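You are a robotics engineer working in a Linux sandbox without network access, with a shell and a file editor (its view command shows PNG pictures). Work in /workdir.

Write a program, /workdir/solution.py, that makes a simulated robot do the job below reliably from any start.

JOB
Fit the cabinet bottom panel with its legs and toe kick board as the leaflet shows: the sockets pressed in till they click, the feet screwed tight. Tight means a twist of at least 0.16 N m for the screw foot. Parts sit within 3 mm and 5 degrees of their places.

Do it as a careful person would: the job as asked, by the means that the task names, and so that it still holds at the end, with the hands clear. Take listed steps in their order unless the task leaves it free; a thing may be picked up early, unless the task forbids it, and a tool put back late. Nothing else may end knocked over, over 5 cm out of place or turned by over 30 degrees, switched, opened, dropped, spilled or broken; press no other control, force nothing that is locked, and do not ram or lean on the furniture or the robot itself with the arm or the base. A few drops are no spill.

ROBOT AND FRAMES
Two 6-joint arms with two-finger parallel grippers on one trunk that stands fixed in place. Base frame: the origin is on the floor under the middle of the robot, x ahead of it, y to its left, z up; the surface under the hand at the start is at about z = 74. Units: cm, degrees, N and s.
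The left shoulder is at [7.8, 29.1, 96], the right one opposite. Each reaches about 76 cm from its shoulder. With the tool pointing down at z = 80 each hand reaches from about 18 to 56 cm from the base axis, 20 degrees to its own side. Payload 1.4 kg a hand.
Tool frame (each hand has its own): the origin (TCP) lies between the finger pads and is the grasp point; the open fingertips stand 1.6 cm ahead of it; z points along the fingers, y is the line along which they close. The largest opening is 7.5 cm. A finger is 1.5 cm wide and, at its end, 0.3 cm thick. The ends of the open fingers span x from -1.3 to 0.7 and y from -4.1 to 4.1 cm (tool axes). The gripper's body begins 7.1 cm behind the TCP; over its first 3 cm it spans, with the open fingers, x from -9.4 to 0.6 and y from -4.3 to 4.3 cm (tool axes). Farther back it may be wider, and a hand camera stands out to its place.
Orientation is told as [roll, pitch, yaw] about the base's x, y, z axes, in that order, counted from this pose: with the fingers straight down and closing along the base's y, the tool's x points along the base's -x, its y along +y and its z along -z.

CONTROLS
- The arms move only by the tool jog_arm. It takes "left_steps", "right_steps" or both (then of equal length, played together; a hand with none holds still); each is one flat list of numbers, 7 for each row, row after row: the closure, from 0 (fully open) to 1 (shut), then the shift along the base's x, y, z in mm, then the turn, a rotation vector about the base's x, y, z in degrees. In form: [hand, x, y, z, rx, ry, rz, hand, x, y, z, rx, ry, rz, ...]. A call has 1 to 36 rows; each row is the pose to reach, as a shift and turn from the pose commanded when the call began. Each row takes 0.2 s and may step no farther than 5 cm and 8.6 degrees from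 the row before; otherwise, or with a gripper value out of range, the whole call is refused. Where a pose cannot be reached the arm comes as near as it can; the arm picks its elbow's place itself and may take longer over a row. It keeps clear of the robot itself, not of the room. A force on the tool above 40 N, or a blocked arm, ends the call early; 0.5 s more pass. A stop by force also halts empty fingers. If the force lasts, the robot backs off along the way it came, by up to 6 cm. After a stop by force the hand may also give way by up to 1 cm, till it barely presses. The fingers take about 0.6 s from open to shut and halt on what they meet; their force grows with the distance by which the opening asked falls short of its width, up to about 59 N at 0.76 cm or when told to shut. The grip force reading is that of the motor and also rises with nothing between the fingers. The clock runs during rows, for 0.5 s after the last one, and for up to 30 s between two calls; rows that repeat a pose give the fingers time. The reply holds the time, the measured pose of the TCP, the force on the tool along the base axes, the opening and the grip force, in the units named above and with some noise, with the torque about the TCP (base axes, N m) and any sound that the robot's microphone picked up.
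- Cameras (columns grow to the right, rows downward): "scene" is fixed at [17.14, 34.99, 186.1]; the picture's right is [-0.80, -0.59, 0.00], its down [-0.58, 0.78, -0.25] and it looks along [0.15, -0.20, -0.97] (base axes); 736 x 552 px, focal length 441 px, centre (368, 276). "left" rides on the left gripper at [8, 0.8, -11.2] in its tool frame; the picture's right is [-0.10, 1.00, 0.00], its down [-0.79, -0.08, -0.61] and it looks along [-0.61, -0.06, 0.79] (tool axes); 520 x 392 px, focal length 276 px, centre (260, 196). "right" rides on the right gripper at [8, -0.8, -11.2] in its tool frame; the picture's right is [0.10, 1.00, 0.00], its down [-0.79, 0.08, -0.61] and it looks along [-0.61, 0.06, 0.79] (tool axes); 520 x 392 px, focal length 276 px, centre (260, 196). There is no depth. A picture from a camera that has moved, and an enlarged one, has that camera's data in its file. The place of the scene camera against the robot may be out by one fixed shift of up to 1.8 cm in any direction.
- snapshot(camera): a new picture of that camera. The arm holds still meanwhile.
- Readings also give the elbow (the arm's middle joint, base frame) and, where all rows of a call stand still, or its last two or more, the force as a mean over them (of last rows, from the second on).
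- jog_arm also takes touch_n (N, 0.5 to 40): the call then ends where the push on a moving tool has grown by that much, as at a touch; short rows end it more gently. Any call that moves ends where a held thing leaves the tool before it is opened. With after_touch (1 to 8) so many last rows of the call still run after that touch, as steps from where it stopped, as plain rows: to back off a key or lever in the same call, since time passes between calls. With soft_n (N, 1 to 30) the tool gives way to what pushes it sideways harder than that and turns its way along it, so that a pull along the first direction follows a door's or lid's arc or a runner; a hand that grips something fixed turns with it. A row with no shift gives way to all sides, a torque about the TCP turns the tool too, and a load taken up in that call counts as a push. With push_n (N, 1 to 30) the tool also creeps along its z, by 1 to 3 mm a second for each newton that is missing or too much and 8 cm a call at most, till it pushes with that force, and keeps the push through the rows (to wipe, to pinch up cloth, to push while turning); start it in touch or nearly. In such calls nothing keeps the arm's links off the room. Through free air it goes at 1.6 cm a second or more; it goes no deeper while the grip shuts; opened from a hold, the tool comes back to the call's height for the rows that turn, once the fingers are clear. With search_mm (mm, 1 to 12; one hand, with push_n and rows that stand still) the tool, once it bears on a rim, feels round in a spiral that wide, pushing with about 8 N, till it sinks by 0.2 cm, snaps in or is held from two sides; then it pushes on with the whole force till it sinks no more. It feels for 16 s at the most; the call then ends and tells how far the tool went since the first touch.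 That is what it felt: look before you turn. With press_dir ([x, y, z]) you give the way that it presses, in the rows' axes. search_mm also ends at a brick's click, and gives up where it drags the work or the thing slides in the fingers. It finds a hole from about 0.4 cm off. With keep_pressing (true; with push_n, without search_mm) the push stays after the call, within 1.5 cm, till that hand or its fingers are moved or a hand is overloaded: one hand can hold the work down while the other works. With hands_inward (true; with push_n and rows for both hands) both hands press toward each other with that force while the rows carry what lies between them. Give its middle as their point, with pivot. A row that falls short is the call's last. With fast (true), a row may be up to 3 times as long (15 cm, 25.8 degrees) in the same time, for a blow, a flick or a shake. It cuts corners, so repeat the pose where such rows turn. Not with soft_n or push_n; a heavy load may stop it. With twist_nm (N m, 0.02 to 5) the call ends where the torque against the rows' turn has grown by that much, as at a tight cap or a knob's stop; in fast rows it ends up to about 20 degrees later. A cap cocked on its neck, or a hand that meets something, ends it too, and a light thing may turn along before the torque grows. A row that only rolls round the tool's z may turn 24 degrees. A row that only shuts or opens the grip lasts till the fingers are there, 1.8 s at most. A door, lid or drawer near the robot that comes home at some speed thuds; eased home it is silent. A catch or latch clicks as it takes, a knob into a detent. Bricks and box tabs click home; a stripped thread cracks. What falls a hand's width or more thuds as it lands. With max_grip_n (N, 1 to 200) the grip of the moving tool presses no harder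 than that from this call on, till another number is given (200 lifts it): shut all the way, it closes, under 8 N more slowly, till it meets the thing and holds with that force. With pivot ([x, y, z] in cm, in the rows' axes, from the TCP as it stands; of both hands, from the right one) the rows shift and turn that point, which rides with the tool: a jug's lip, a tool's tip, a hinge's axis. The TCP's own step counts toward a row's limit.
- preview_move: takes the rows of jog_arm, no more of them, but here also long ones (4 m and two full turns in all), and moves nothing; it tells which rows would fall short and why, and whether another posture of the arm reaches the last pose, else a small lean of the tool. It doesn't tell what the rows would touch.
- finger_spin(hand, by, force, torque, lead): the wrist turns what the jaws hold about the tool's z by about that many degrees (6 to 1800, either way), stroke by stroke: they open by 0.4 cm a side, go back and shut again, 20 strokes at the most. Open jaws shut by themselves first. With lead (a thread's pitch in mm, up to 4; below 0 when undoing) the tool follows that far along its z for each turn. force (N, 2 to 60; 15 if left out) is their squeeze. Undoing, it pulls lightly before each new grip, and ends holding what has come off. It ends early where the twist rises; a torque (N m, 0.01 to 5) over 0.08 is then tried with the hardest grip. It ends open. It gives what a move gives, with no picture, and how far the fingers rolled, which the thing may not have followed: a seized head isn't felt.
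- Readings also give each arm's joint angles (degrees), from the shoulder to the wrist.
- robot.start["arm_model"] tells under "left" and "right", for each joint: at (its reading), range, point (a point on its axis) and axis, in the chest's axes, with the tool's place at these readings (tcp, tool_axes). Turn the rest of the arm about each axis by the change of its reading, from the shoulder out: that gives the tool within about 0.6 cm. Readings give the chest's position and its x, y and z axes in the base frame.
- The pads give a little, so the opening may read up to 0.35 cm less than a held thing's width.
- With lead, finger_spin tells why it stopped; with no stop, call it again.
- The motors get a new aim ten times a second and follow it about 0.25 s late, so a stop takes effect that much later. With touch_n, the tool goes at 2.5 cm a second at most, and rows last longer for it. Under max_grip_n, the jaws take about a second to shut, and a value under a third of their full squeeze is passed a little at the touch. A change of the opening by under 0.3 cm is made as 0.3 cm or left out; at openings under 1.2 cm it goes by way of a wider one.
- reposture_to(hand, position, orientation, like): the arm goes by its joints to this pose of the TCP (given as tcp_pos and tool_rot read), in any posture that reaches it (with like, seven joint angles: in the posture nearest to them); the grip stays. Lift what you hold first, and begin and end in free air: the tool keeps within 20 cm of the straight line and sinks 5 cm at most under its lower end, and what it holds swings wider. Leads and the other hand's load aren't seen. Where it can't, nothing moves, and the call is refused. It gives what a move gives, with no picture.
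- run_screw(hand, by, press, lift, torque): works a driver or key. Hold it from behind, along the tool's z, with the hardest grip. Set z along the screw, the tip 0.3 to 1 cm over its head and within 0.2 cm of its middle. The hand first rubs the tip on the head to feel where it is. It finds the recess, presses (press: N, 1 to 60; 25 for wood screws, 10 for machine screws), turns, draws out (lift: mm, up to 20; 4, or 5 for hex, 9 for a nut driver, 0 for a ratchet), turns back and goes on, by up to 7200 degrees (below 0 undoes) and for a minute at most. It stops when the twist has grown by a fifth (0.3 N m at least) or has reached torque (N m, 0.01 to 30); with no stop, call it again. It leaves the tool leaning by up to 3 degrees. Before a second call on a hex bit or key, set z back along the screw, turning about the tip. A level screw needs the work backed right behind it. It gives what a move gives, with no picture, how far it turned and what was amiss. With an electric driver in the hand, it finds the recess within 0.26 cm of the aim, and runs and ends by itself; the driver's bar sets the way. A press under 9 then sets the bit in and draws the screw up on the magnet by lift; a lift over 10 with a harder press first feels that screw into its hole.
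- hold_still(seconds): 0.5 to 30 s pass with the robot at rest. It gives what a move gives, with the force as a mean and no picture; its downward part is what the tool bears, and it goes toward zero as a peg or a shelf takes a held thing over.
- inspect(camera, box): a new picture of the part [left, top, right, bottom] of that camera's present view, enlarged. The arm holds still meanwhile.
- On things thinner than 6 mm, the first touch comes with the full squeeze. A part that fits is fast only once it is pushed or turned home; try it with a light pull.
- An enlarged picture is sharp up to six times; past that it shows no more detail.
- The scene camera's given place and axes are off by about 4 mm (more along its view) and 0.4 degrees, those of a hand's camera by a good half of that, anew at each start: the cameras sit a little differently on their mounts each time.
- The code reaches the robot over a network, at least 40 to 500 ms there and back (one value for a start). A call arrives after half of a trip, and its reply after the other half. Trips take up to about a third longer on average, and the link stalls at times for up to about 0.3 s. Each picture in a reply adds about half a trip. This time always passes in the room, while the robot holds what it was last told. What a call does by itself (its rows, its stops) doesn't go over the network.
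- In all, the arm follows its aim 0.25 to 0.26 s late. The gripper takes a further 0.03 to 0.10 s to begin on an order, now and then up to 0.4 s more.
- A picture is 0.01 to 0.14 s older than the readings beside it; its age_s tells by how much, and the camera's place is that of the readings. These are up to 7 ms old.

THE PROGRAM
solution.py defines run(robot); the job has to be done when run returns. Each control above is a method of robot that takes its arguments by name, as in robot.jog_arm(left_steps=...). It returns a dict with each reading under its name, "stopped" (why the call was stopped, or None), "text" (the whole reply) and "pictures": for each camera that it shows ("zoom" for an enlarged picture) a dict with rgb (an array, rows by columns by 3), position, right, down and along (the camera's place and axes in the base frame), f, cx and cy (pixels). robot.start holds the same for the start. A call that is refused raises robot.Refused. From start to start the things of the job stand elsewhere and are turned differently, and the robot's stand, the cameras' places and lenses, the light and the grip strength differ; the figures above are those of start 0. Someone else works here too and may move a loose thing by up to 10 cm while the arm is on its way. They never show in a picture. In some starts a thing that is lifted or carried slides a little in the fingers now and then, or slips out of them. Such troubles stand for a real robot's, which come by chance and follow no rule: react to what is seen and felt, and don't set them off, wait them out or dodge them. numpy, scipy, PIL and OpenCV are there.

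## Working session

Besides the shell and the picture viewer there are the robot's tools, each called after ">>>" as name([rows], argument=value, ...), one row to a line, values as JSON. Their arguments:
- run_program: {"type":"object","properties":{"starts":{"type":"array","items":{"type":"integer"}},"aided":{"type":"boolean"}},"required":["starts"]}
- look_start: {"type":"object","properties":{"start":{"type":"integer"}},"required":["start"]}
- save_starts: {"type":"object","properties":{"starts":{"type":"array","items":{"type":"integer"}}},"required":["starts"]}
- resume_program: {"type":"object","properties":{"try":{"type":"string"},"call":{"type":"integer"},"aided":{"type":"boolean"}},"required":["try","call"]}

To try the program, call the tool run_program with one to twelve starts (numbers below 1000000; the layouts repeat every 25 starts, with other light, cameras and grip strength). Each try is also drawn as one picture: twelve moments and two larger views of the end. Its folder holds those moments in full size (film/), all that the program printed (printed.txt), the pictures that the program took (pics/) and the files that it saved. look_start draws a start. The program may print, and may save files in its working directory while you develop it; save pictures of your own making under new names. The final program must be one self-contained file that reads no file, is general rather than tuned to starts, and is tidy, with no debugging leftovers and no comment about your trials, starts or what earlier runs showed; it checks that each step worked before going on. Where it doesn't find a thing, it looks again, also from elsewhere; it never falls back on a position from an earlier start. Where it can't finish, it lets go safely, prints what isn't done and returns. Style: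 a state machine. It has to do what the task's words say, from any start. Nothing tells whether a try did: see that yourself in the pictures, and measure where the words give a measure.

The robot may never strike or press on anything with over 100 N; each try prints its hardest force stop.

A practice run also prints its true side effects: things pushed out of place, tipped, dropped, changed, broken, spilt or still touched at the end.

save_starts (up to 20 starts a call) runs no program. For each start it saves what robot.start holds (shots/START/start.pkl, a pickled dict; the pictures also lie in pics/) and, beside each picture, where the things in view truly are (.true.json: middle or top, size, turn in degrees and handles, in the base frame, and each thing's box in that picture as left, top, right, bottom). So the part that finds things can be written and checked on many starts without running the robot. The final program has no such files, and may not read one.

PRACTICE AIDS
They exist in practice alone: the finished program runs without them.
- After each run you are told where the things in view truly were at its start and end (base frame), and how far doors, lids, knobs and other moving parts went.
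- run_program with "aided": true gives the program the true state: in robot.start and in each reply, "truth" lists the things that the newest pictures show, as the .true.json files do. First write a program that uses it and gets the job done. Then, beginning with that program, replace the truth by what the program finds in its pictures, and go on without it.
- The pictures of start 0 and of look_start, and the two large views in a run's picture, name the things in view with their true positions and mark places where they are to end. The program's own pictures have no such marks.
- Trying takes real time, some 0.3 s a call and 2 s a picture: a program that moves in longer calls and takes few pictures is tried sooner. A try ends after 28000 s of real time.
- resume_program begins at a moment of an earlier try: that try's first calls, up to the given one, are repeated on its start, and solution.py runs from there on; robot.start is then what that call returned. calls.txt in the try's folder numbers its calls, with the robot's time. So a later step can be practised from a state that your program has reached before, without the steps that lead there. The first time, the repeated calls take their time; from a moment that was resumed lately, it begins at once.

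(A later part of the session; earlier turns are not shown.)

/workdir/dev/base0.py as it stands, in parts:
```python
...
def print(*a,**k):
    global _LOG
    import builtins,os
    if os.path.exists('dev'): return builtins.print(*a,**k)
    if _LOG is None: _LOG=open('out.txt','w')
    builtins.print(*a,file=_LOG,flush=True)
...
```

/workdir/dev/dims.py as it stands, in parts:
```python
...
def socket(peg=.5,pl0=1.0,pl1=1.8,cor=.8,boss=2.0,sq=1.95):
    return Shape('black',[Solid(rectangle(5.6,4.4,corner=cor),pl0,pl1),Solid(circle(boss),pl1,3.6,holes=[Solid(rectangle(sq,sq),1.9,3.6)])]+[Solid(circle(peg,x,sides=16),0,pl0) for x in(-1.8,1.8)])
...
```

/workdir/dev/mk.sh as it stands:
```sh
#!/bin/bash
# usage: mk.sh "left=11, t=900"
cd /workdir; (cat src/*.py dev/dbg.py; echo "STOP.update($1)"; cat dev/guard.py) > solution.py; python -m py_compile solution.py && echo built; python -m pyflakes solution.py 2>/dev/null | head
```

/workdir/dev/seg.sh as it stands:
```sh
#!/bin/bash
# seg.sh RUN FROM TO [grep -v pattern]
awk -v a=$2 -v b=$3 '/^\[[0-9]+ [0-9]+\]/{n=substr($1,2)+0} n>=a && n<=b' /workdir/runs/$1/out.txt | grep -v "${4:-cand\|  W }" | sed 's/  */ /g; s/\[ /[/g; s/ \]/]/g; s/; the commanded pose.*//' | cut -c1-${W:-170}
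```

```bash
cd /workdir && grep -v " text " runs/034_start49/out.txt | sed 's/  */ /g; s/\[ /[/g' | tail -22 | cut -c1-260; grep " text " runs/034_start49/out.txt | tail -7 | cut -c1-700
```

```text
[116 228] ENTRY socket 0 0.30 IN 
[116 228] == PRESS_HOME ('socket', 3)
[117 230] raw 4 [-32.73 21.68 -16.95 4.7 6.33 0.2 ] pos [33.53 8.39 79.63] [-0.9 -34.3 -43.4] F [2.7 -1.5 13. ] T [0.01 -0.01 -0.21] J [36.6 15.6 0. 138.6 -8.3 85.2 -5.6]
[117 230] press 0.30 18 -> [-0.88 -0.02 -0.07 0.17 0.88 -0.86] F 13.8 3.78
[118 232] raw 4 [-25.41 16.6 -10.6 3.38 4.39 0.12] pos [33.44 8.42 79.52] [-1.1 -34.3 -43.3] F [3.5 -1.5 15.2] T [-0.04 -0.07 -0.13] J [36.6 15.7 0. 138.8 -8.4 85.1 -5.6]
[118 232] press -0.07 23 -> [-0.93 -0.03 -0.15 -0.01 0.91 -0.88] F 18.4 3.78
[119 232] raw 4 [-17.85 13.06 -4.99 2.72 3.57 0.12] pos [33.44 8.42 79.52] [-1.1 -34.3 -43.3] F [3. -1.5 15.5] T [-0.08 -0.05 -0.24] J [36.6 15.7 0. 138.8 -8.4 85.1 -5.6]
[119 232] press -0.15 27 -> [-0.89 -0.06 -0.13 -0.06 0.85 -0.89] F 23.0 3.78
[120 233] raw 4 [-17.09 12.9 -2.62 2.73 3.6 0.12] pos [33.44 8.42 79.52] [-1.1 -34.3 -43.3] F [2.2 -1.2 16.1] T [-0.03 -0.12 -0.2 ] J [36.6 15.7 0. 138.8 -8.4 85.1 -5.6]
[120 233] press -0.13 31 -> [-0.86 -0.08 -0.12 -0.11 0.78 -0.9 ] F 27.4 3.78
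[121 234] raw 4 [-17.02 12.82 -1.02 2.74 3.59 0.12] pos [33.44 8.42 79.52] [-1.1 -34.3 -43.3] F [3.3 -1.2 16. ] T [-0.07 -0.07 -0.19] J [36.6 15.7 0. 138.8 -8.4 85.1 -5.6]
[121 234] press -0.12 35 -> [-0.82 -0.11 -0.1 -0.15 0.71 -0.9 ] F 31.8 3.78
[122 237] raw 8 [147.45 -110.64 88.17 -23.66 -31.55 -1.1 ] pos [37.7 6.08 80.77] [0.3 -42.9 -41.7] F [-3.2 2. -1.2] T [0.34 0.34 0.23] J [36. 19.2 0. 135.4 -17.4 86.5 -4.1]
[122 237] reply jog_arm {'heard': 'snap'}
[122 237] press 2.20 0 -> [3.85 -2.71 0.95 -4.83 -6.22 1.53] F -46.7 3.78
[122 237] == LINE_UP ('socket', 3)
[123 237] inhand [-0.09 -0.06 -0. 1.45 1.1 0.42] tight 0.91 0.69 0.93 loose 0.91 
[123 237] panel [0.11 -0.06 0.18 -0.03 -0.04 0.04] 0.00 0.21 0.00
[123 237] off [3.76 -2.77 -0.34 -3.76 -5.14 1.9 ] 
[124 243] raw 4 [43.33 -22.45 5.81 -5.03 -6.41 1.65] pos [41.85 3.91 80.43] [2. -49.8 -41.6] F [-4.4 4.7 0.8] T [0.14 0.33 0.17] J [35.4 26.7 0. 130.6 -27. 87.2 -4. ]
[124 243] == CARRY ('socket', 3)
[124 243] cpu 6
[117 230]    text time_s: 230.1 | left_tcp_pos: [33.53, 8.39, 79.63] | left_tool_rot: [-0.9, -34.3, -43.4] | left_contact_force: [2.7, -1.5, 13.0] | left_wrist_torque: [0.01, -0.01, -0.21] | left_grip_width: 3.78 | left_grip_force: 59.8 | left_joint angles: [36.6, 15.6, 0.0, 138.6, -8.3, 85.2, -5.6] | left_elbow: [13.3, 24.61, 121.41] | right_tcp_pos: [7.2, -55.02, 100.12] | right_tool_rot: [1.2, 0.1, -85.4] | right_contact_force: [-0.6, 0.1, -0.9] | right_wrist_torque: [0.02, -0.02, -0.02] | right_grip_width: 7.49 | right_grip_force: 0.1 | right_joint angles: [-87.7, 5.2, 0.0, 94.4, 80.6, 88.8, -2.3] | right_elbow: [6.21, -34.41, 122.29] | left joints allow a turn about the tool's z of: [80
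[118 232]    text time_s: 231.5 | left_tcp_pos: [33.44, 8.42, 79.52] | left_tool_rot: [-1.1, -34.3, -43.3] | left_contact_force: [3.5, -1.5, 15.2] | left_wrist_torque: [-0.04, -0.07, -0.13] | left_grip_width: 3.78 | left_grip_force: 59.7 | left_joint angles: [36.6, 15.7, 0.0, 138.8, -8.4, 85.1, -5.6] | left_elbow: [13.29, 24.49, 121.39] | left hand out of reach, approached as far as the arm can: row 3 (row 3: the arm would meet the robot's body; short by 0.9 cm and 1.0 degrees) | right_tcp_pos: [7.2, -55.02, 100.12] | right_tool_rot: [1.2, 0.1, -85.4] | right_contact_force: [0.8, 0.3, 0.1] | right_wrist_torque: [0.02, -0.03, 0.0] | right_grip_width: 7.49 | right_grip_force: 0.0 | right_joint
[119 232]    text time_s: 232.4 | left_tcp_pos: [33.44, 8.42, 79.52] | left_tool_rot: [-1.1, -34.3, -43.3] | left_contact_force: [3.0, -1.5, 15.5] | left_wrist_torque: [-0.08, -0.05, -0.24] | left_grip_width: 3.78 | left_grip_force: 59.8 | left_joint angles: [36.6, 15.7, 0.0, 138.8, -8.4, 85.1, -5.6] | left_elbow: [13.29, 24.49, 121.39] | left hand out of reach, approached as far as the arm can: row 1 (row 1: the arm would meet the robot's body; short by 0.5 cm and 1.0 degrees) | right_tcp_pos: [7.2, -55.02, 100.12] | right_tool_rot: [1.2, 0.1, -85.4] | right_contact_force: [-0.3, 0.7, -0.5] | right_wrist_torque: [0.04, -0.02, 0.0] | right_grip_width: 7.49 | right_grip_force: 0.1 | right_joi
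[120 233]    text time_s: 233.4 | left_tcp_pos: [33.44, 8.42, 79.52] | left_tool_rot: [-1.1, -34.3, -43.3] | left_contact_force: [2.2, -1.2, 16.1] | left_wrist_torque: [-0.03, -0.12, -0.2] | left_grip_width: 3.78 | left_grip_force: 59.9 | left_joint angles: [36.6, 15.7, 0.0, 138.8, -8.4, 85.1, -5.6] | left_elbow: [13.29, 24.49, 121.39] | left hand out of reach, approached as far as the arm can: row 1 (row 1: the arm would meet the robot's body; short by 0.6 cm and 1.0 degrees) | right_tcp_pos: [7.2, -55.02, 100.12] | right_tool_rot: [1.2, 0.1, -85.4] | right_contact_force: [-0.4, 0.9, -0.3] | right_wrist_torque: [0.02, 0.01, -0.01] | right_grip_width: 7.49 | right_grip_force: 0.1 | right_joi
[121 234]    text time_s: 234.4 | left_tcp_pos: [33.44, 8.42, 79.52] | left_tool_rot: [-1.1, -34.3, -43.3] | left_contact_force: [3.3, -1.2, 16.0] | left_wrist_torque: [-0.07, -0.07, -0.19] | left_grip_width: 3.78 | left_grip_force: 59.8 | left_joint angles: [36.6, 15.7, 0.0, 138.8, -8.4, 85.1, -5.6] | left_elbow: [13.29, 24.49, 121.39] | left hand out of reach, approached as far as the arm can: row 1 (row 1: the arm would meet the robot's body; short by 0.6 cm and 1.0 degrees) | right_tcp_pos: [7.2, -55.02, 100.12] | right_tool_rot: [1.2, 0.1, -85.4] | right_contact_force: [-0.8, 1.3, -0.9] | right_wrist_torque: [0.0, -0.01, -0.01] | right_grip_width: 7.49 | right_grip_force: 0.0 | right_jo
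[122 237]    text time_s: 236.8 | left_tcp_pos: [37.7, 6.08, 80.77] | left_tool_rot: [0.3, -42.9, -41.7] | left_contact_force: [-3.2, 2.0, -1.2] | left_wrist_torque: [0.34, 0.34, 0.23] | left_grip_width: 3.78 | left_grip_force: 59.8 | left_joint angles: [36.0, 19.2, 0.0, 135.4, -17.4, 86.5, -4.1] | left_elbow: [14.62, 23.7, 120.92] | right_tcp_pos: [7.2, -55.02, 100.12] | right_tool_rot: [1.2, 0.1, -85.4] | right_contact_force: [0.4, 0.7, 0.0] | right_wrist_torque: [0.0, -0.03, -0.02] | right_grip_width: 7.49 | right_grip_force: 0.1 | right_joint angles: [-87.7, 5.2, 0.0, 94.4, 80.6, 88.8, -2.3] | right_elbow: [6.21, -34.41, 122.29] | left joints allow a turn about the tool's z of: [110.0, -
[124 243]    text time_s: 243.1 | left_tcp_pos: [41.85, 3.91, 80.43] | left_tool_rot: [2.0, -49.8, -41.6] | left_contact_force: [-4.4, 4.7, 0.8] | left_wrist_torque: [0.14, 0.33, 0.17] | left_grip_width: 3.78 | left_grip_force: 60.6 | left_joint angles: [35.4, 26.7, 0.0, 130.6, -27.0, 87.2, -4.0] | left_elbow: [17.3, 22.0, 119.6] | right_tcp_pos: [7.2, -55.02, 100.12] | right_tool_rot: [1.2, 0.1, -85.4] | right_contact_force: [-0.1, -0.5, 0.9] | right_wrist_torque: [-0.05, 0.0, 0.04] | right_grip_width: 7.49 | right_grip_force: 0.0 | right_joint angles: [-87.7, 5.2, 0.0, 94.4, 80.6, 88.8, -2.3] | right_elbow: [6.21, -34.41, 122.29] | left joints allow a turn about the tool's z of: [110.0, -1
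```

```bash
cd /workdir && grep -c "resync" runs/033_*/out.txt; grep -h "resync" runs/033_*/out.txt | cut -c1-100 | head -40; W=150 dev/seg.sh 033_start152 67 100 "inhand\|panel\|off \|dips\|== "; W=150 dev/seg.sh 033_start162 103 130 "inhand\|panel\|off \|dips\|== "
```

```text
runs/033_start152/out.txt:4
runs/033_start154/out.txt:4
runs/033_start156/out.txt:4
runs/033_start158/out.txt:4
runs/033_start162/out.txt:4
runs/033_start163/out.txt:4
runs/033_start164/out.txt:8
runs/033_start45/out.txt:6
runs/033_start46/out.txt:5
runs/033_start47/out.txt:4
runs/033_start48/out.txt:5
runs/033_start49/out.txt:5
[459 1023] resync left False [-0.03  0.48 -0.49  0.49  0.16  0.45]
[556 1269] resync left False [ 0.02 -0.07  0.7  -0.45  0.55  0.8 ]
[649 1494] resync left False [-0.49  0.14 -0.1   0.21 -0.14  0.93]
[745 1732] resync left False [-0.26 -0.14 -0.05  0.41  0.01  1.56]
[343 680] resync left False [-0.09  0.52 -0.21 -0.11 -0.23  0.28]
[453 898] resync left False [ 0.21  0.38 -0.27  0.34 -0.11  0.64]
[554 1111] resync left False [-0.28 -0.12 -0.25  0.16  0.16  0.5 ]
[653 1328] resync left False [-0.58 -0.32 -0.46  0.25 -0.24  0.  ]
[346 652] resync left False [-0.15  0.34  0.14 -0.36 -0.36  0.39]
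[444 870] resync left False [-0.13 -0.29  0.65 -0.49 -0.36  0.88]
[537 1064] resync left False [-0.17 -0.06 -0.21  0.55 -0.33  1.46]
[631 1271] resync left False [-0.15  0.09 -0.33  0.39  0.09  1.99]
[359 780] resync left False [ 0.04  0.64 -0.41  0.44  0.24  0.77]
[462 1017] resync left False [ 0.09  0.45 -1.16  1.31 -0.6   0.4 ]
[559 1237] resync left False [ 0.24  0.25  0.22 -0.21  0.16  0.41]
[658 1458] resync left False [-0.3  -0.25 -0.18  0.07 -0.21  0.05]
[500 1028] resync left False [-0.16 -0.16  0.76 -0.52 -0.09  0.29]
[600 1243] resync left False [ 0.08 -0.1  -0.01  0.21 -0.21  0.63]
[697 1434] resync left False [-0.09  0.01 -0.41  0.26  0.01  0.34]
[791 1633] resync left False [-0.21 -0.06 -0.06  0.54  0.04  1.72]
[371 740] resync left False [ 0.14 -0.16 -0.38 -0.14  0.22  1.72]
[461 952] resync left False [-0.06  0.43 -0.18  0.33  0.12  0.51]
[557 1157] resync left False [ 0.09  0.51  0.07 -0.07  0.01  0.14]
[653 1365] resync left False [ 0.01 -0.25 -0.44  0.16 -0.05  0.35]
[401 829] resync left False [ 0.07 -0.1   0.68 -0.38  0.41  0.69]
[492 1038] resync left False [-0.    0.75 -0.68  0.49  0.24  0.46]
[589 1249] resync left False [ 0.08  0.47 -0.36 -0.07  0.17  0.9 ]
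[658 1362] resync right True [ 0.21  2.58  1.33 -2.32  3.6  -0.01]
[661 1369] resync right True [ 0.27  2.75  1.25 -2.19  3.47 -0.11]
[664 1376] resync right True [ 0.53  2.75  0.98 -1.89  3.77 -0.29]
[791 1803] resync left True [ 0.1   0.93  0.55 -2.3  -1.72 -0.2 ]
[863 2001] resync left True [ 0.17  2.04  1.63  2.55  0.98 -0.46]
[121 211] resync left True [ 0.45 -8.81  5.04 21.18 -3.25  5.37]
[174 318] resync left False [ 0.19  0.46 -0.26 -0.    0.34 -0.03]
[461 903] resync left False [-0.17  0.06  0.32 -0.68 -0.16  1.69]
[596 1174] resync left False [-0.04  0.86 -0.96  0.76 -0.16  0.28]
[686 1368] resync left False [-0.05  0.32  0.22 -0.33  0.44  0.93]
[785 1581] resync left False [-0.42 -0.43  0.41  0.01 -0.14  0.52]
[148 268] resync left True [ 0.13 -0.04  1.49  1.72 -1.61  0.57]
[391 734] resync left False [ 0.03  0.02  0.21 -0.35 -0.02  0.3 ]
[68 152] verify 0.91 1.00 [56.87 20.77 76.65] 
[68 152] move socket [52.06 39.48 76.61] lean 0 True left (3.9, (-0.15, 0.9), 2.6, 2.0) tilt 30 cost 1.0 True [56.94 -0.23 74.8]
[70 156] seen [0.1 0. -0.04 0.03 -0.18 0.17] 0.98 1.00 0.92 
[72 160] grasp [0.13 -0.02 0.17 0.15 0.02 0.08] 3.8 [0.09 -0.03 0.05 0.18 -0.11 0.13]
[73 162] lifted [-0.12 0.01 -0.19 0.13 0.15 0.23] F 0.1
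[75 167] arrived [-0.02 -0.08 0.12 -0.19 -0.28 -0.16] [32.59 57.89 54.67 33.34 92.5 -0.01]
[79 176] work -> [0.04 -0.16 0.79 -0.01 -0.02 -0.37] F 1.2 3.8
[80 178] press 0.49 11 -> [-0.06 -0.37 0.34 -0.08 0.01 -0.53] F 10.0 3.8
[80 178] ENTRY socket 0 0.34 IN 
[81 180] reply jog_arm {'stopped': 'stopped in row 4 (left hand): the arm was blocked
[81 180] press 0.34 18 -> [-0.02 -0.31 0.27 -0.11 -0.17 -0.67] F -0.0 3.8
[82 183] press 2.20 0 -> [-0.33 -0.22 0.51 0.32 1.02 -0.62] F -3.9 3.8
[91 200] work -> [-0.03 -0.05 0.75 -0.36 0.05 -0.04] F 1.6 3.8
[92 202] press 0.45 11 -> [-0.11 -0.19 0.36 -0.47 0.18 -0.04] F 10.6 3.8
[92 202] ENTRY socket 1 0.36 IN 
[93 204] reply jog_arm {'stopped': 'stopped in row 4 (left hand): the arm was blocked
[93 204] press 0.36 18 -> [-0.01 -0.04 0.31 -0.2 -0.19 0.01] F -0.0 3.8
[94 207] press 2.20 0 -> [-0.32 0.02 0.46 0.06 0.74 -0.23] F -2.8 3.8
[104 182] work -> [0.06 -0.1 0.8 0.25 -0.26 -0.24] F 1.9 3.82
[105 184] press 0.50 11 -> [0.06 -0.13 0.5 -0.01 -0.24 -0.15] F 10.9 3.82
[105 184] ENTRY socket 0 0.50 IN 
[106 185] press 0.50 18 -> [0.02 -0.18 0.37 0.12 0.09 -0.01] F 16.2 3.82
[107 186] reply jog_arm {'heard': 'snap'}
[107 186] press 0.37 23 -> [-0.09 -0.22 -0.03 0.16 0.26 -0.21] F 19.1 3.82
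[108 188] press -0.03 0 -> [0.08 -0.11 -0.09 0.34 -0.1 -0.11] F -0.3 3.82
[111 191] verify 0.92 1.00 [40.13 30.79 76.65] 
[111 191] move socket [65.98 58.7 75.65] lean 0 False left (3.9, (-0.15, 0.9), 2.6, 2.0) tilt 52 cost 3.8 True [40.18 9.79 74.8]
[113 194] seen [-0. 0.08 0.06 0.04 0.14 1.74] 0.78 1.00 0.72 
[115 198] grasp [0.09 -0.09 0.21 0.06 -0.26 -0.06] 3.82 [0.12 -0.06 0.23 -0.13 -0.04 0.11]
[116 199] lifted [-0.11 -0.06 -0.31 -0.08 0.36 -0.08] F -0.3
[118 204] arrived [-0.07 0.07 -0.04 0.12 0.19 0.2] [25.77 16.37 142.56 -27.48 76.57 -15.05]
[122 213] work -> [0.21 0.05 0.91 -0.02 -0.95 0.04] F 1.7 3.82
[123 214] press 0.61 11 -> [0.16 0.06 0.52 0.36 -0.17 -0.02] F 10.0 3.82
[123 214] ENTRY socket 0 0.52 IN 
[124 216] reply jog_arm {'stopped': 'stopped in row 4 (left hand): the arm was blocked
[124 216] press 0.52 18 -> [0.34 -0.05 0.53 -0.34 -0.47 -0.] F -0.0 3.82
[125 218] press 2.20 0 -> [-0.65 0.53 1.35 1.46 1.9 -0.37] F 0.6 3.82
[130 229] work -> [0.02 -0.03 0.89 -0.12 -0.53 -0.42] F 1.1 3.82
```

```bash
cd /workdir && cat src/50_plan.py src/25_parts.py
```

```text
# ---------------------------------------------------------------- planning

Move = namedtuple('Move', 'arm hold grip target final cost')
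Obstacles = namedtuple('Obstacles', 'supports others')
BACK_OFF = 6.0
LIFT = 2.8
REGRIP_COST = 4.0


def hand_points(width):
    """Centres and radii of balls that cover the hand, in the tool frame."""
    balls = []
    for z, back, thick in [(1.5, -0.6, 0.3), (0.6, -1.3, 0.45), (-0.5, -2.1, 0.65), (-1.5, -2.9, 0.9),
                           (-2.6, -4.0, 1.3), (-3.6, -5.4, 1.8), (-4.6, -7.4, 2.2), (-5.6, -9.4, 2.5)]:
        for x, side, out in itertools.product(np.linspace(0.6, back, int((0.6 - back) / 1.4) + 2), (1, -1), (0, thick)):
            balls.append([x, side * (width / 2 + out), z, 0.4 * (z < -3)])
    balls += [[x, y, -7.6, 1.5] for x in np.linspace(-8.4, -0.4, 5) for y in np.linspace(-3.4, 3.4, 4)]
    balls += [[-4.4, 0, z, 3.6] for z in (-11, -14, -17)] + [[-8.5, 0, -9.8, 2], [8.4, 0, -12.1, 2.6]]
    balls += [[x, 0, -12.1, 1.2] for x in (0, 1.7, 3.4, 5.1)]
    balls = np.array(balls)
    return balls[:, :3], balls[:, 3]


def arm_points(side, joints):
    """Centres and radii of balls that cover the wrist and forearm."""
    swing, lift = np.radians(-side * joints[..., :1]), np.radians(joints[..., 1:2])
    fore = lift + np.radians(joints[..., 2:3])
    pitch = fore + np.radians(joints[..., 3:4])
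    ahead = np.concatenate([np.cos(swing), np.sin(swing), 0 * swing], -1)

    def way(angle):
        return np.sin(angle) * ahead + np.cos(angle) * UP

    elbow = shoulder(side) + 2 * ahead + 26.4 * way(lift)
    bend = elbow + 24.5 * way(fore) + 6 * way(fore - np.pi / 2)
    motor = bend + 7.4 * way(pitch) + 6 * way(pitch - np.pi / 2)
    return np.stack([motor, bend, 0.75 * bend + 0.25 * elbow, (bend + elbow) / 2], -2), np.full(4, 4.8)


def clearance(points, radii, things, table=False):
    """The least gap, up to 3 cm, between each set of balls and the things."""
    flat, sizes = points.reshape(-1, 3), np.broadcast_to(radii, points.shape[:-1]).ravel()
    gaps = np.minimum(flat[:, 2] - TABLE_Z - sizes, 3.0) if table else np.full(len(flat), 3.0)
    low, high = (flat - sizes[:, None]).min(0) - 3, (flat + sizes[:, None]).max(0) + 3
    for shape, frame in things:
        corners = apply(frame, shape.corners)
        if (corners.min(0) < high).all() and (corners.max(0) > low).all():
            local = apply(inv(frame), flat)
            near = np.flatnonzero((abs(local - shape.middle) - shape.size / 2).max(1) - sizes < 3)
            for solid in shape.solids:
                gap = (local[near] @ solid.normals.T - solid.offsets).max(1) - sizes[near]
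                gaps[near] = np.minimum(gaps[near], gap)
    return gaps.reshape(points.shape[:-1]).min(-1)


def robot_points(side, tools, width):
    """The balls of hand and arm for each tool pose."""
    hand, hand_radii = hand_points(width)
    arm, arm_radii = arm_points(side, joints_for(side, tools))
    return np.concatenate([apply(tools, hand), arm], -2), np.r_[hand_radii, arm_radii]


def backed_off(tools, share=1.0):
    return pose(share * UP) @ tools @ pose([0, 0, -share * BACK_OFF])


def grip_at(hold, headings, tilts):
    """Tool poses in the part's frame."""
    axes = tool_axes(headings, tilts)
    pad = np.array([hold.pad[0], 0, hold.pad[1]])
    drop = -(axes[:, 2] @ (np.array([[0.6, 0, 1.6], [-0.6, 0, 1.5]]) - pad).T).min(1)
    return pose(np.maximum(hold.height, hold.floor + drop)[:, None] * UP + [hold.along, 0, 0] - axes @ pad, axes)


def grips_of(part, arms, thorough):
    """The ways to take a part: the holds, and the tool poses in its frame.  thorough: also those for tight spots."""
    kind = part.kind
    level = np.degrees(np.arctan2(part.frame[2, 1], part.frame[2, 0])) if 10 < lean_of(part.frame) < 170 else 0
    choices = [(hold, 1) for hold in kind.holds]
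    if thorough:
        choices += [(hold._replace(cost=hold.cost + 2.2 - play, play=play), 0.5)
                    for hold in kind.holds + kind.spare_holds for play in (1.5, 0.8)]
    holds, grips = [], []
    for hold, step in choices:
        headings = hold.headings or level + np.arange(0, 360, 15 * step)
        tools = grip_at(hold, *(grid.ravel() for grid in np.meshgrid(headings, np.arange(-180, 180, 7.5 * step))))
        useful = np.isfinite([posture_costs(arm, part.frame @ tools, LIFT) for arm in arms]).any(0)
        tools = tools[useful | ((step == 1) & (tools[:, 2, 2] < 0.8))]
        points, radii = hand_points(hold.width + 0.3)
        if len(tools):
            tools = tools[clearance(apply(tools, points), radii, [(kind.shape, np.eye(4))]) > 0.05]
        holds, grips = holds + [hold] * len(tools), [*grips, *tools]
    return holds, np.array(grips)


def posture_costs(arm, tools, rise):
    """How awkward it is to work at each tool pose; infinite where the arm can't."""
    costs = np.full(len(tools), np.inf)
    lowest = apply(tools, [[0, 2, 1.5], [0, -2, 1.5], [-9.4, 0, -4.7], [10, 0, -11]])[..., 2].min(-1)
    able = (tools[:, 2, 2] < -0.25) & (abs(tools[:, 2, 1]) < 0.65) & (lowest > TABLE_Z)
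    able[able] = joint_margin(arm.joints_near(tools[able])) > 4
    tools = tools[able]
    joints = np.array([arm.joints_near(at) for at in (tools, shifted(tools, rise * UP), backed_off(tools))])
    margin, stretch = joint_margin(joints).min(0), ramp(joints[..., 2].min(0), 65, 30)
    tilt = np.degrees(np.arccos(-tools[:, 2, 2].clip(-1, 1)))
    outward = np.degrees(np.arcsin(-tools[:, 2, 0].clip(-1, 1)))
    costs[able] = np.where(margin > 4, (tilt / 50) ** 2 + 3 * ramp(tilt, 52, 75) + 3 * ramp(margin, 22, 4) ** 2
                           + stretch ** 2 + 4 * tools[:, 2, 1] ** 2 + 0.5 * ramp(outward, 15, -15), np.inf)
    return costs


def crowding_costs(arm, tools, holds, rise, obstacles):
    """What it costs to come so near to other things at each tool pose; infinite where the hand would hit them."""
    costs = np.zeros(len(tools))
    for hold in set(holds):
        mine = np.array([other == hold for other in holds])
        opened = np.stack([backed_off(tools[mine], share) for share in (0, 0.15, 0.4, 0.7, 1)], 1)
        shut = np.stack([shifted(tools[mine], share * rise * UP) for share in (0.5, 1)], 1)
        (wide, radii), (narrow, _) = robot_points(arm.side, opened, hold.width + hold.play), robot_points(arm.side, shut, hold.width)
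        points = np.concatenate([wide, narrow], 1)
        under = clearance(points, radii, obstacles.supports, table=True).min(1)
        beside = clearance(points, radii, obstacles.others).min(1)
        costs[mine] = np.where((under > 0.05) & (beside > 0.15), 3 * ramp(beside, 1.6, 0.15) ** 2 + 2 * ramp(under, 0.35, 0.05), np.inf)
    return costs


def cheapest_carries(costs, seats, regrip, direct):
    """The best run of up to four carries (grip, from, to) from place 0 to one of the places 1 to seats, and its cost."""
    reached, runs, best = np.r_[0, np.full(costs.shape[1] - 1, np.inf)], {0: []}, (None, np.inf)
    for count in range(4 if len(costs) else 0):
        taking = reached + costs
        putting = taking.min(1)[:, None] + costs
        grips, reached = putting.argmin(0), putting.min(0)
        sources = taking.argmin(1)[grips]
        runs = {place: runs[sources[place]] + [(grips[place], sources[place], place)] for place in np.flatnonzero(np.isfinite(reached))}
        seat = 1 + reached[1:seats + 1].argmin()
        if reached[seat] < best[1] and (direct or count):
            best = runs[seat], reached[seat]
        reached[:seats + 1] = np.inf
        reached += regrip
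    return best


def choose_move(arms, part, seats, stops, obstacles, direct=True, slides=None, held=None):
    """The next carry of a part: to one of its seats, or to a stop from which another grip gets it further.

    direct: whether it may go to a seat at once.  slides: for a thorough search, the poses to which it can be
    dragged.  held: the Move whose grip already holds it.
    """
    holds, grips = grips_of(part, arms, slides is not None)
    if held:
        holds, grips = holds + [held.hold], np.r_[grips, [held.grip]]
    stops = [*stops, *(slides or [])]
    places = np.array([part.frame, *seats, *stops])
    rises, weights = np.array([(LIFT, 1)] + [(part.kind.rise, 1.5)] * len(seats) + [(LIFT, 0.6)] * len(stops)).T
    extra = np.array([hold.cost / 2 for hold in holds])
    costs = np.array([[weight * posture_costs(arm, place @ grips, rise) + extra for arm in arms]
                      for place, rise, weight in zip(places, rises, weights)])
    for side in (-1, 1) if part.kind.sweep else ():
        costs[1] += [2 * posture_costs(arm, places[1] @ pose([side * part.kind.sweep, 0, 0]) @ grips, rises[1]) for arm in arms]
    costs[1:len(places) - len(slides or []), :, [hold.pad == PAST_TIPS for hold in holds]] = np.inf
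    for tool in part.shunned:
        costs[0] += 3 * (norm((part.frame @ grips)[:, :3, :3] - tool[:3, :3]).sum(1) < 0.9)
    if held:
        costs[0] = np.inf
        costs[0, arms.index(held.arm), -1] = 0
    costs = costs.reshape(len(places), -1).T
    checked = np.isinf(costs)
    checked[:, 0] |= bool(held)
    for attempt in range(120):
        rows = np.flatnonzero(np.isfinite(costs).sum(1) > 1)
        carries, total = cheapest_carries(costs[rows], len(seats), REGRIP_COST * (1 + part.set_downs / 2), direct)
        if not carries:
            break
        if all(checked[rows[row], ends].all() for row, *ends in carries):
            row, _, place = carries[0]
            owner, grip = divmod(rows[row], len(grips))
            return Move(arms[owner], holds[grip], grips[grip], places[place], place <= len(seats), total)
        for _, *ends in carries:
            rows = np.argsort(np.where(checked[:, ends].all(1), np.inf, costs[:, ends].sum(1)))[:24 + 6 * attempt]
            for place, (owner, arm) in itertools.product(ends, enumerate(arms)):
                mine = rows[~checked[rows, place] & (rows // len(grips) == owner)]
                grip = mine % len(grips)
                costs[mine, place] += crowding_costs(arm, places[place] @ grips[grip], [holds[k] for k in grip], rises[place], obstacles)
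                checked[mine, place] = True
                rows = rows[np.isfinite(costs[rows, place])]
    return None


def choose_stroke(arms, seat, obstacles):
    """The arm, and the tool poses round a foot (clockwise, 7.5 degrees apart) that turn it farthest in one stroke."""
    headings, best = np.arange(360, -360, -7.5), (-np.inf, None, None)
    for arm, tilt in itertools.product(arms, (0, 8, 16, 24, 32, 45)):
        grips = grip_at(FEET.holds[0], headings, np.full(len(headings), tilt))
        costs = posture_costs(arm, seat @ grips, 1.5)
        able = np.flatnonzero(costs < 3.2)
        costs[able] += crowding_costs(arm, seat @ grips[able], FEET.holds[:1] * len(able), 1.5, obstacles) / 3
        for run in np.split(np.arange(len(costs)), np.flatnonzero(~(costs < 4))):
            merit = len(run) * (1 - abs(tilt - 16) / 100)
            if len(run) > 5 and merit > best[0]:
                best = merit, arm, grips[run[1:]]
    return best[1:]


def route(arm, tool, obstacles, load=None):
    """Joint readings that take the tool to a pose over whatever is in the way; load: points that ride with it."""
    start, end = arm.joints, arm.joints_at(tool)
    share = np.linspace(0, 1, 31)[:, None]
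    bump = np.sin(np.pi / 2 * ramp(np.minimum(share, 1 - share), 0, 0.3))
    width, best = max(arm.width, FULL_OPENING * (1 - arm.closure)), None
    for ahead, rise in itertools.product((0, 4, 8, -4), (0, 3, 6, 10, 14, 19)):
        wait = 0.25 * ramp(rise + abs(ahead), 0, 9)
        plain = np.array([linkage(arm.side, joints)[0] for joints in start + ramp(share, wait, 1 - wait) * (end - start)])
        heights = plain[:, 2, 3:]
        detour = bump * (ahead * np.eye(3)[0] + np.maximum(heights[[0, -1]].max() + rise - 3 - heights, rise / 3) * UP * (rise > 0))
        path = unstretched(joints_for(arm.side, shifted(plain, detour)), JOINT_LOW[2] + 13 * bump)
        path = np.clip(path, JOINT_LOW + 3 * bump - 2, JOINT_HIGH - 3 * bump + 2)
        tools = np.array([true_tool(arm.side, joints, arm.errors) for joints in path])
        points, radii = robot_points(arm.side, tools, width)
        if load is not None:
            points, radii = np.concatenate([points, apply(tools, load)], 1), np.r_[radii, np.zeros(len(load))]
        gaps = clearance(points, radii, obstacles.supports + obstacles.others, table=True)
        wanted = np.min([gaps[k] - 0.1 + 0.25 * norm(points - points[k]).max(1) for k in (0, -1)] + [np.full(len(path), 2.5)], 0)
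        short = np.maximum(wanted - gaps, 0).max() + (abs(np.diff(path, axis=0)).max() > 40)
        if best is None or short < best[0] - 0.1:
            best = short, path
        if short < 0.2:
            break
    if best[0] > 0.3: debug('   route short %.1f' % best[0], arm.name, start, end, load is not None, why_short(arm, best[1], width, load, obstacles))
    return list(best[1][1:-1]) + [end]


def travel(arm, tool, obstacles, load=None):
    """Takes the tool to a pose in free air: briskly when empty, gently with a load."""
    arm.follow(route(arm, tool, obstacles, load), *((7.0, 14.0) if load is None else (4.0, 7.5)))
    if arm.lagging or not arm.aim_known:
        debug('resync', arm.name, arm.aim_known, arm.aim - arm.joints)
        arm.reposture(arm.aim)
        if arm.lagging:
            raise Setback(f'the {arm.name} arm is held back')


FRONT_X, REAR_X, LEG_Y, PEG_X, EYE_X, PIN_Y = -4.8, 7.0, 10.5, 1.8, 3.5, 2.1
STATIONS = [(x, y) for x in (REAR_X, FRONT_X) for y in (LEG_Y, -LEG_Y)]

PANEL = Shape('white', [Solid(rectangle(22, 30), -0.01, 0, holes=[
    Solid(outline, -0.01, 0) for outline in [np.array([[-9.42, 0], [-6.85, -1.8], [-6.85, 1.8]])]
    + [circle(0.54, x, y + peg, 12) for x, y in STATIONS for peg in (-PEG_X, PEG_X)]])], 0.6)
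SOCKET = Shape('black', [Solid(rectangle(5.6, 4.4, corner=0.8), 1.0, 1.8),
                         Solid(circle(1.95), 1.8, 3.6, holes=[Solid(rectangle(1.9, 1.9), 1.9, 3.6)])]
               + [Solid(circle(0.5, x, sides=16), 0.1, 1.0) for x in (-PEG_X, PEG_X)])
LEG = Shape('black', [Solid(rectangle(1.5, 1.5), 0, 0.15, rectangle(1.78, 1.78)), Solid(rectangle(1.78, 1.78), 0.15, 1.6),
                      Solid(circle(1.5), 1.6, 7.6, holes=[Solid(circle(0.92, sides=24), 5.0, 7.6)])])
CLIP = Shape('orange', [Solid(circle(2.0), 0, 1.6, holes=[Solid(circle(1.55), 0, 1.6)]),
                        Solid(circle(0.9, EYE_X, sides=24), 0, 1.6, holes=[Solid(circle(0.45, EYE_X, sides=16), 0, 1.6)]),
                        Solid(rectangle(0.8, 0.8, 2.3), 0, 1.6)])
FOOT = Shape('grey', [Solid(circle(0.87, sides=16), 0, 1.85), Solid(circle(2.3), 1.85, 3.17),
                      Solid(circle(2.3), 3.17, 3.3, circle(2.16))])
BOARD = Shape('brown', [Solid(rectangle(30, 1.2), 0, 9.6)], 0.35)


def fingertips(width):
    """The ends of both fingers in the tool frame."""
    return Shape('black', [Solid(rectangle(3.7, 0.95, -1.25, side * (width / 2 + 0.475)), -2.0, 1.5,
                                 rectangle(1.1, 0.3, 0.05, side * (width / 2 + 0.15))) for side in (1, -1)])


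def gripper_body(width):
    """The roots of the fingers and the rails in the tool frame."""
    roots = [Solid(rectangle(10, 2.5, -4.4, side * (width / 2 + 1.25)), -5.1, -2.0,
                   rectangle(3.8, 1.0, -1.3, side * (width / 2 + 0.5))) for side in (1, -1)]
    return Shape('black', roots + [Solid(rectangle(10, width + 5, -4.4), -6.8, -5.1),
                                   Solid(rectangle(10, 8.8, -4.4), -11, -6.3)], 5)


SOCKET_HOLDER = Shape('pink', [Solid(rectangle(15, 16.5), 0, 1.8, holes=[
    Solid(circle(0.55, x, y + peg, 12), 0.8, 1.8) for x in (-4, 4) for y in (-4.25, 4.25) for peg in (-PEG_X, PEG_X)])], 0.6)
LEG_HOLDER = Shape('pink', [Solid(rectangle(29, 15), 0, 1.8, holes=[
    Solid(outline, 0.2, 1.8) for y in (-4, 4) for outline in (
        circle(0.95, -11.7, y, 16), circle(0.95, -3.9, y, 16), rectangle(1.9, 1.9, 3.6, y), rectangle(1.9, 1.9, 10.6, y))])], 0.6)
LUMP = Shape('wood', [Solid(circle(7.5, sides=12), 0, 2.4)], 5)
BRACKETS = Shape('black', [Solid(rectangle(1.5, 2.2, x, 1.7), 4.3, 5.4) for x in (-LEG_Y, LEG_Y)])
PINS = Shape('white', [Solid(circle(0.4, x, PIN_Y, 12), 2.8, 4.3) for x in (-LEG_Y, LEG_Y)])
SLAB = Shape('white', [Solid(rectangle(22.2, 30, -0.1), -1.8, 0)], 5)
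LEAFLET = Shape('white', [Solid(rectangle(0.3, 42), 0, 29.7)], 1)
STAND = Shape('black', [Solid(rectangle(24.4, 86, 4), 80, 89.5), Solid(circle(4, -2, sides=8), 89.5, 190)]
              + [Solid(circle(5.5, 6, y, 8), 89.5, 100) for y in (-30, 30)], 20)
UNSEEN = Shape('white', [Solid(rectangle(200, 200, 70), -2, 9), Solid(rectangle(100, 200, 71), 0, 26)], 50)

# A way to hold a part: the width between the pads, the point of the pads that lies on its axis, how high that is
# at the least, how low the fingertips may reach, what it costs, the headings that fit (None: any), where along
# the part's x, and how much wider the fingers open for it.
Hold = namedtuple('Hold', 'width pad height floor cost headings along play', defaults=(None, 0, 1.8))
DEEP_PAD, MID_PAD, TIP_PAD, VERY_TIPS, PAST_TIPS = (-1.0, -1.0), (-0.5, 0.1), (-0.15, 0.9), (0, 1.35), (0, 1.95)
# A kind of thing: how many there are, the turn after which it looks the same, the leans at which it can rest,
# what shows of it in a holder and how deep it sinks there, how high over its seat it arrives, its weight,
# its holds, those that are only for tight spots, and how far to each side of its seat it is worked.
Kind = namedtuple('Kind', 'name shape count period leans sunk depth rise weight holds spare_holds sweep',
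                  defaults=([('x', 0)], None, 0, 0, 0, [], [], 0))
SOCKETS = Kind('socket', SOCKET, 4, 180, [('x', 0), ('x', 30), ('x', 98), ('y', 115), ('x', 180)],
               Shape('black', SOCKET.solids[:2]), 1.0, 2.2, 0.35,
               [Hold(3.9, TIP_PAD, 2.6, 2.0, 0), Hold(4.4, TIP_PAD, 1.4, -9, 1.5, (0, 180))],
               [Hold(3.9, TIP_PAD, 3.0, 2.0, 1), Hold(3.9, VERY_TIPS, 3.1, 2.0, 5)])
LEGS = Kind('leg', LEG, 4, 0, [('x', 0), ('x', 90), ('x', 180)], Shape('black', LEG.solids[2:]), 1.6, 2.8, 0.45,
            [Hold(3.0, MID_PAD, 4.4, 0, 0), Hold(3.0, MID_PAD, 6.0, 0, 0.4),
             Hold(3.0, TIP_PAD, 4.2, 0, 0.6), Hold(3.0, TIP_PAD, 6.2, 0, 0.9)],
            [Hold(3.0, TIP_PAD, 2.5, 0, 2), Hold(3.0, TIP_PAD, 6.9, 0, 2), Hold(3.0, PAST_TIPS, 4.5, 0, 2)])
CLIPS = Kind('clip', CLIP, 2, 360, [('x', 0), ('x', 90)], None, 0, 7.2, 0.1, [Hold(4.0, TIP_PAD, 0.8, 0.2, 0)],
             [Hold(1.8, TIP_PAD, 0.8, 0.2, 4, along=EYE_X)])
FEET = Kind('foot', FOOT, 4, 0, [('x', 0), ('x', 52), ('x', 90), ('x', 180)], Shape('grey', FOOT.solids[1:]), 1.6, 2.8, 0.3,
            [Hold(4.7, MID_PAD, 2.55, -9, 0), Hold(4.7, TIP_PAD, 2.55, 1.8, 0.2)],
            [Hold(4.7, TIP_PAD, 2.9, -9, 1), Hold(4.7, VERY_TIPS, 2.9, -9, 5)])
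BOARDS = Kind('board', BOARD, 1, 180, rise=3.0, weight=2.6, sweep=4.0,
              holds=[Hold(1.2, DEEP_PAD, 8.4, 0, abs(along) / 2, (0, 180), along) for along in (0, -2.5, 2.5)],
              spare_holds=[Hold(1.2, DEEP_PAD, 8.4, 0, 4, (0, 180), along) for along in (-6, 6)])
HOLDERS = [Kind('leg holder', LEG_HOLDER, 1, 180), Kind('socket holder', SOCKET_HOLDER, 1, 180)]
ASSEMBLY = Shape('black', [Solid(circle(2.4, x, y, 12), 0, 10.4) for x, y in STATIONS], 5)
```

```bash
cd /workdir && cat > tmp/presses.py <<'E'
import glob,re
for f in sorted(glob.glob('runs/03[013]_*/out.txt')+glob.glob('runs/02[6-9]_*/out.txt')):
    tilt=J=None; seq=[]; note=''
    def flush():
        global seq
        if seq and (any('B' in s for s in seq) or not any('S' in s for s in seq) or len(seq)>2): print(f.split('/')[1],n0,tilt,J,' '.join(seq))
        seq=[]
    for l in open(f):
        m=re.search(r'move socket.*(left|right).*tilt (\d+)',l)
        if m: flush(); tilt=m.group(1)[0]+m.group(2)
        m=re.search(r'arrived \[.*?\] \[(.*?)\]',l)
        if m: flush(); J=[round(float(x)) for x in m.group(1).split()]
        if 'reply jog_arm' in l: note='B' if 'blocked' in l else 'S' if 'snap' in l else '?'
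        m=re.search(r'^\[(\d+) .*press (\S+) (\d+) -> \[\s*(\S+)\s+(\S+)\s+(\S+)',l)
        if m:
            if int(m.group(3))>=18:
                if not seq: n0=m.group(1)
                seq.append('%s:%s>%s%s'%(m.group(3),m.group(2),m.group(6),note))
            note=''
    flush()
E
python tmp/presses.py | cut -c1-230
```

```text
031_start103 80 l30 [38, 57, 56, 35, 86, -12] 18:0.44>0.26B 18:0.57>0.06B
031_start105 62 l30 [31, 59, 53, 36, 91, 2] 18:0.42>-0.02B
031_start105 152 r15 [14, 37, 90, 55, 77, -83] 18:0.98>1.03 25:1.03>0.99 18:0.45>-0.S
031_start118 85 l30 [36, 58, 55, 38, 84, -6] 18:0.22>0.2B 18:0.30>0.04 23:0.04>-0.22B
033_start152 81 l30 [33, 58, 55, 33, 92, 0] 18:0.34>0.27B 18:0.36>0.31B 18:0.34>0.32B 18:0.16>0.24B 18:0.44>0.42B 18:0.30>0.36B
033_start162 124 l52 [26, 16, 143, -27, 77, -15] 18:0.52>0.53B 18:0.52>0.58B 18:0.62>0.58B 18:0.54>0.55B 18:0.64>0.59B 18:0.85>1.21B
033_start164 122 l45 [19, 25, 116, 35, 45, -85] 18:0.89>0.88 25:0.88>0.79 18:0.84>0.83 25:0.83>0.77 18:0.56>0.33 23:0.33>-0.09S
033_start45 113 l49 [41, 20, 129, -3, 124, 38] 18:0.58>0.54 23:0.54>0.42 27:0.42>0.5 31:0.50>0.57 35:0.57>0.65
033_start45 127 l49 [42, 21, 132, -10, 127, 36] 18:-0.27>-0.87 23:-0.87>-0.92 27:-0.92>-0.89B
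033_start45 139 l49 [44, 23, 138, -26, 132, 31] 18:-0.40>-0.81 23:-0.81>-0.88 27:-0.88>-0.63B
033_start45 151 l49 [43, 23, 138, -26, 131, 32] 18:-0.33>-0.84 23:-0.84>-0.8 27:-0.80>-0.98B
033_start46 141 l15 [49, 27, 107, 37, 117, 76] 18:0.69>0.63 25:0.63>0.65
033_start49 116 l30 [35, 9, 133, 3, 85, -6] 18:0.41>0.06 23:0.06>-0.11 27:-0.11>-0.11 31:-0.11>-0.09 35:-0.09>-0.08
033_start49 133 l30 [36, 16, 125, 4, 87, -3] 18:0.01>-0.33 23:-0.33>0.35B 18:0.00>0.47B 18:-0.07>-0.34 23:-0.34>0.46B 18:-0.00>0.49B 18:-0.01>-0.3 23:-0.30>0.51B
033_start49 201 l15 [37, 27, 104, 31, 82, -32] 18:-0.08>-0.23 23:-0.23>-0.35 27:-0.35>-0.52 31:-0.52>-0.94 35:-0.94>-1.06
033_start49 215 l15 [38, 29, 102, 35, 82, -33] 18:-0.11>-0.23 23:-0.23>-0.44 27:-0.44>-0.53 31:-0.53>-0.88 35:-0.88>-1.08
```

```bash
cd /workdir && sed -i 's/if seq and (any.*len(seq)>2):/if seq:/' tmp/presses.py && python tmp/presses.py | grep "S$" | sed 's/0[0-9][0-9]_start//' | awk '{print}' | sort -t'[' -k2 | sed 's/:[-0-9.]*>[-0-9.]*//g' | awk '{printf "%s%s", $0, (NR%3? "  |  ":"\n")}' | cut -c1-220; ls runs/033_start152/s0*J.pkl | head -3; sh dev/mk.sh "t=183, raw=2, resume='/workdir/runs/033_start152/s0068_J.pkl'"
```

```text
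111 108 l15 [-1, 11, 129, 28, 97, 30] 18 23S  |  49 62 l15 [-1, 32, 99, 35, 79, -43] 18 23S  |  111 68 l15 [-1, 33, 97, 36, 94, 14] 18 23S
154 70 l15 [-1, 33, 98, 34, 85, -16] 18 23S  |  164 62 l15 [-1, 36, 91, 52, 105, 88] 18 23S  |  108 65 l15 [-1, 45, 75, 48, 82, -29] 18S
158 62 l15 [-1, 45, 76, 48, 82, -29] 18 23S  |  164 98 l15 [-2, 14, 125, 39, 75, -78] 18 23S  |  108 100 l30 [-7, 16, 125, 22, 66, -48] 18 23S
158 97 l30 [-7, 16, 125, 22, 67, -48] 18 23S  |  163 63 l15 [-7, 41, 83, 39, 92, 11] 18 23S  |  163 98 l30 [-9, 7, 137, 2, 93, 8] 18 23S
162 106 l7 [0, 16, 124, 21, 91, -5] 18 23S  |  162 61 l15 [0, 46, 76, 49, 98, 25] 18 23S  |  45 61 l15 [0, 48, 70, 56, 101, 47] 18S
49 98 l15 [0, 7, 132, 26, 101, 50] 18 23S  |  116 97 l30 [1, 12, 130, 14, 68, -38] 18 23S  |  45 95 l38 [11, 27, 110, 48, 129, 93] 18 23S
152 63 l15 [11, 54, 60, 48, 90, -6] 18 23S  |  107 62 l15 [12, 36, 92, 41, 80, -34] 18 23S  |  110 61 l15 [12, 46, 72, 57, 104, 89] 18S
109 62 l15 [13, 34, 96, 35, 97, 27] 18 23S  |  152 187 l15 [14, 25, 109, 33, 80, -49] 18 23S  |  48 95 l15 [14, 34, 95, 39, 81, -46] 18 23S
105 152 r15 [14, 37, 90, 55, 77, -83] 18 25 18S  |  46 117 l15 [14, 9, 131, 23, 96, 27] 18 23S  |  115 101 l30 [15, 18, 121, 31, 118, 70] 18 23S
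107 98 l23 [15, 9, 132, 20, 78, -30] 18 23S  |  110 96 l22 [17, 13, 126, 16, 96, 18] 18 23S  |  118 67 l15 [17, 50, 67, 53, 100, 47] 18 23S
109 109 l15 [18, 14, 124, 35, 75, -70] 18 23S  |  103 62 l15 [18, 48, 69, 49, 97, 26] 18 23S  |  164 122 l45 [19, 25, 116, 35, 45, -85] 18 25 18 25 18 23S
154 105 l14 [2, 5, 136, 19, 101, 29] 18 23S  |  108 118 l37 [22, 23, 118, 16, 61, -46] 18 23S  |  163 81 l22 [22, 43, 80, 39, 108, 53] 18S
45 78 l23 [22, 49, 69, 43, 82, -20] 18S  |  118 117 l30 [23, 15, 128, 8, 93, 8] 18 23S  |  48 131 l8 [23, 16, 122, 35, 86, -52] 18 23S
162 89 l15 [24, 58, 53, 57, 93, 5] 18S  |  111 126 l38 [25, 13, 131, 9, 62, -41] 18 23S  |  158 115 l30 [25, 24, 112, 24, 67, -45] 18 23S
158 80 l22 [25, 50, 67, 47, 104, 38] 18S  |  164 80 l15 [26, 43, 79, 45, 81, -35] 18 23S  |  111 86 l15 [26, 45, 75, 49, 94, 26] 18 23S
108 82 l22 [26, 51, 67, 47, 104, 39] 18 23S  |  103 107 l23 [27, 22, 114, 31, 108, 49] 18 23S  |  49 80 l15 [27, 39, 85, 36, 89, 0] 18 23S
45 188 l45 [27, 57, 54, 61, 94, 25] 18S  |  156 79 l22 [27, 62, 47, 47, 89, 2] 18S  |  116 79 l15 [28, 60, 48, 57, 87, 0] 18 23S
47 79 l15 [28, 60, 49, 56, 87, -5] 18S  |  154 88 l8 [29, 48, 71, 56, 83, -60] 18S  |  115 83 l15 [29, 63, 42, 63, 77, -53] 18 23S
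162 191 l15 [30, 32, 99, 40, 83, -35] 18 23S  |  46 79 l15 [32, 47, 72, 46, 95, 31] 18 23S  |  110 78 l23 [34, 54, 60, 40, 91, 7] 18 23S
152 169 l22 [34, 62, 46, 46, 92, 0] 18 23S  |  107 116 l38 [36, 37, 93, 46, 51, -84] 18S  |  49 230 l15 [36, 48, 70, 48, 82, -33] 18S
107 80 l15 [36, 56, 55, 55, 90, 4] 18 23S  |  109 80 l15 [37, 53, 61, 49, 91, 6] 18 23S  |  105 113 l15 [38, 48, 69, 46, 93, 9] 18 23S
163 116 l45 [40, 25, 115, 33, 134, 86] 18 23S  |  152 205 l22 [40, 36, 91, 28, 82, -22] 18 23S  |  110 114 l22 [41, 34, 95, 28, 77, -29] 18S
48 113 l22 [41, 50, 66, 47, 110, 53] 18 23S  |  116 115 l30 [42, 30, 103, 29, 114, 54] 18 23S  |  47 119 l30 [42, 30, 104, 28, 113, 49] 18 23S
109 127 l0 [45, 48, 72, 59, 89, 15] 18S  |  154 123 l37 [46, 26, 110, 44, 126, 91] 18S  |  115 119 l37 [46, 28, 109, 20, 121, 51] 18 23S
48 149 l22 [47, 28, 105, 23, 81, -27] 18 23S  |  103 136 l30 [48, 36, 93, 21, 97, 11] 18S  |  156 114 l52 [48, 39, 95, 29, 141, 76] 18S
46 155 l15 [49, 27, 106, 38, 118, 76] 18 23S  |  115 61 l15 [5, 43, 79, 43, 82, -27] 18 23S  |  116 61 l15 [5, 44, 77, 48, 99, 50] 18 23S
47 61 l15 [5, 44, 78, 48, 75, -58] 18 23S  |  156 61 l15 [5, 56, 54, 54, 92, 10] 18 23S  |  118 135 l23 [57, 52, 68, 57, 134, 85] 18 23S
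156 96 l15 [6, 29, 104, 34, 81, -33] 18 23S  |  46 61 l15 [6, 31, 100, 32, 82, -23] 18 23S  |  105 89 r38 [6, 45, 83, 26, 69, -38] 18S
47 102 l15 [7, 21, 117, 28, 94, 18] 18S  |  
runs/033_start152/s0050_J.pkl
runs/033_start152/s0068_J.pkl
runs/033_start152/s0156_J.pkl
built
```

>>> resume_program(try="033_start152", call=68)

```text
start 152: the program ran to its end; ended at 183 s after 15 calls; force stops 0; side effects: lg socket1 is still touched; picture: runs/035_start152/film.png
truly, at the start (base frame, cm): plinth leg middle [66.0, 8.6, 77.8], turned -127.0 degrees; plinth leg middle [67.1, -2.1, 77.8], turned -43.0 degrees; plinth leg middle [68.2, -18.0, 77.8], turned 53.0 degrees; plinth leg middle [70.0, -25.9, 75.5], turned -94.0 degrees; kick clip middle [40.4, 53.8, 74.8], turned -107.0 degrees; kick clip middle [38.0, 40.4, 74.8], turned 179.0 degrees; toe kick board middle [55.5, -30.5, 79.4], turned 2.0 degrees; leg socket middle [52.2, 39.3, 76.6], turned -86.0 degrees; screw foot middle [33.1, -4.7, 75.6], turned -110.0 degrees; leg socket middle [52.8, 30.7, 76.6], turned -86.0 degrees; screw foot middle [37.0, -21.0, 75.8], turned -94.0 degrees; leg socket middle [36.6, 31.2, 75.8], turned 84.0 degrees; screw foot middle [33.4, -13.3, 75.7], turned -114.0 degrees; leg socket middle [59.3, 50.1, 75.8], turned -12.0 degrees; screw foot middle [44.8, -21.5, 75.8], turned -94.0 degrees; cabinet bottom panel middle [49.9, 10.0, 74.9], turned -90.0 degrees
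truly, at the end (base frame, cm): plinth leg middle [66.0, 8.6, 77.8], turned -127.0 degrees; plinth leg middle [67.1, -2.1, 77.8], turned -43.0 degrees; plinth leg middle [68.2, -18.0, 77.8], turned 53.0 degrees; plinth leg middle [70.0, -25.9, 75.5], turned -94.0 degrees; kick clip middle [40.4, 53.8, 74.8], turned -107.0 degrees; kick clip middle [38.0, 40.4, 74.8], turned 179.0 degrees; toe kick board middle [55.5, -30.5, 79.4], turned 2.0 degrees; leg socket middle [56.5, -0.4, 77.1], turned -90.0 degrees; screw foot middle [33.1, -4.7, 75.6], turned -110.0 degrees; leg socket middle [52.8, 30.7, 76.6], turned -86.0 degrees; screw foot middle [37.0, -21.0, 75.8], turned -94.0 degrees; leg socket middle [56.6, 20.6, 76.6], turned 90.0 degrees; screw foot middle [33.4, -13.3, 75.7], turned -114.0 degrees; leg socket middle [59.3, 50.1, 75.8], turned -12.0 degrees; screw foot middle [44.8, -21.5, 75.8], turned -94.0 degrees; cabinet bottom panel middle [49.5, 10.1, 74.9], turned -90.0 degrees
stopped early
```

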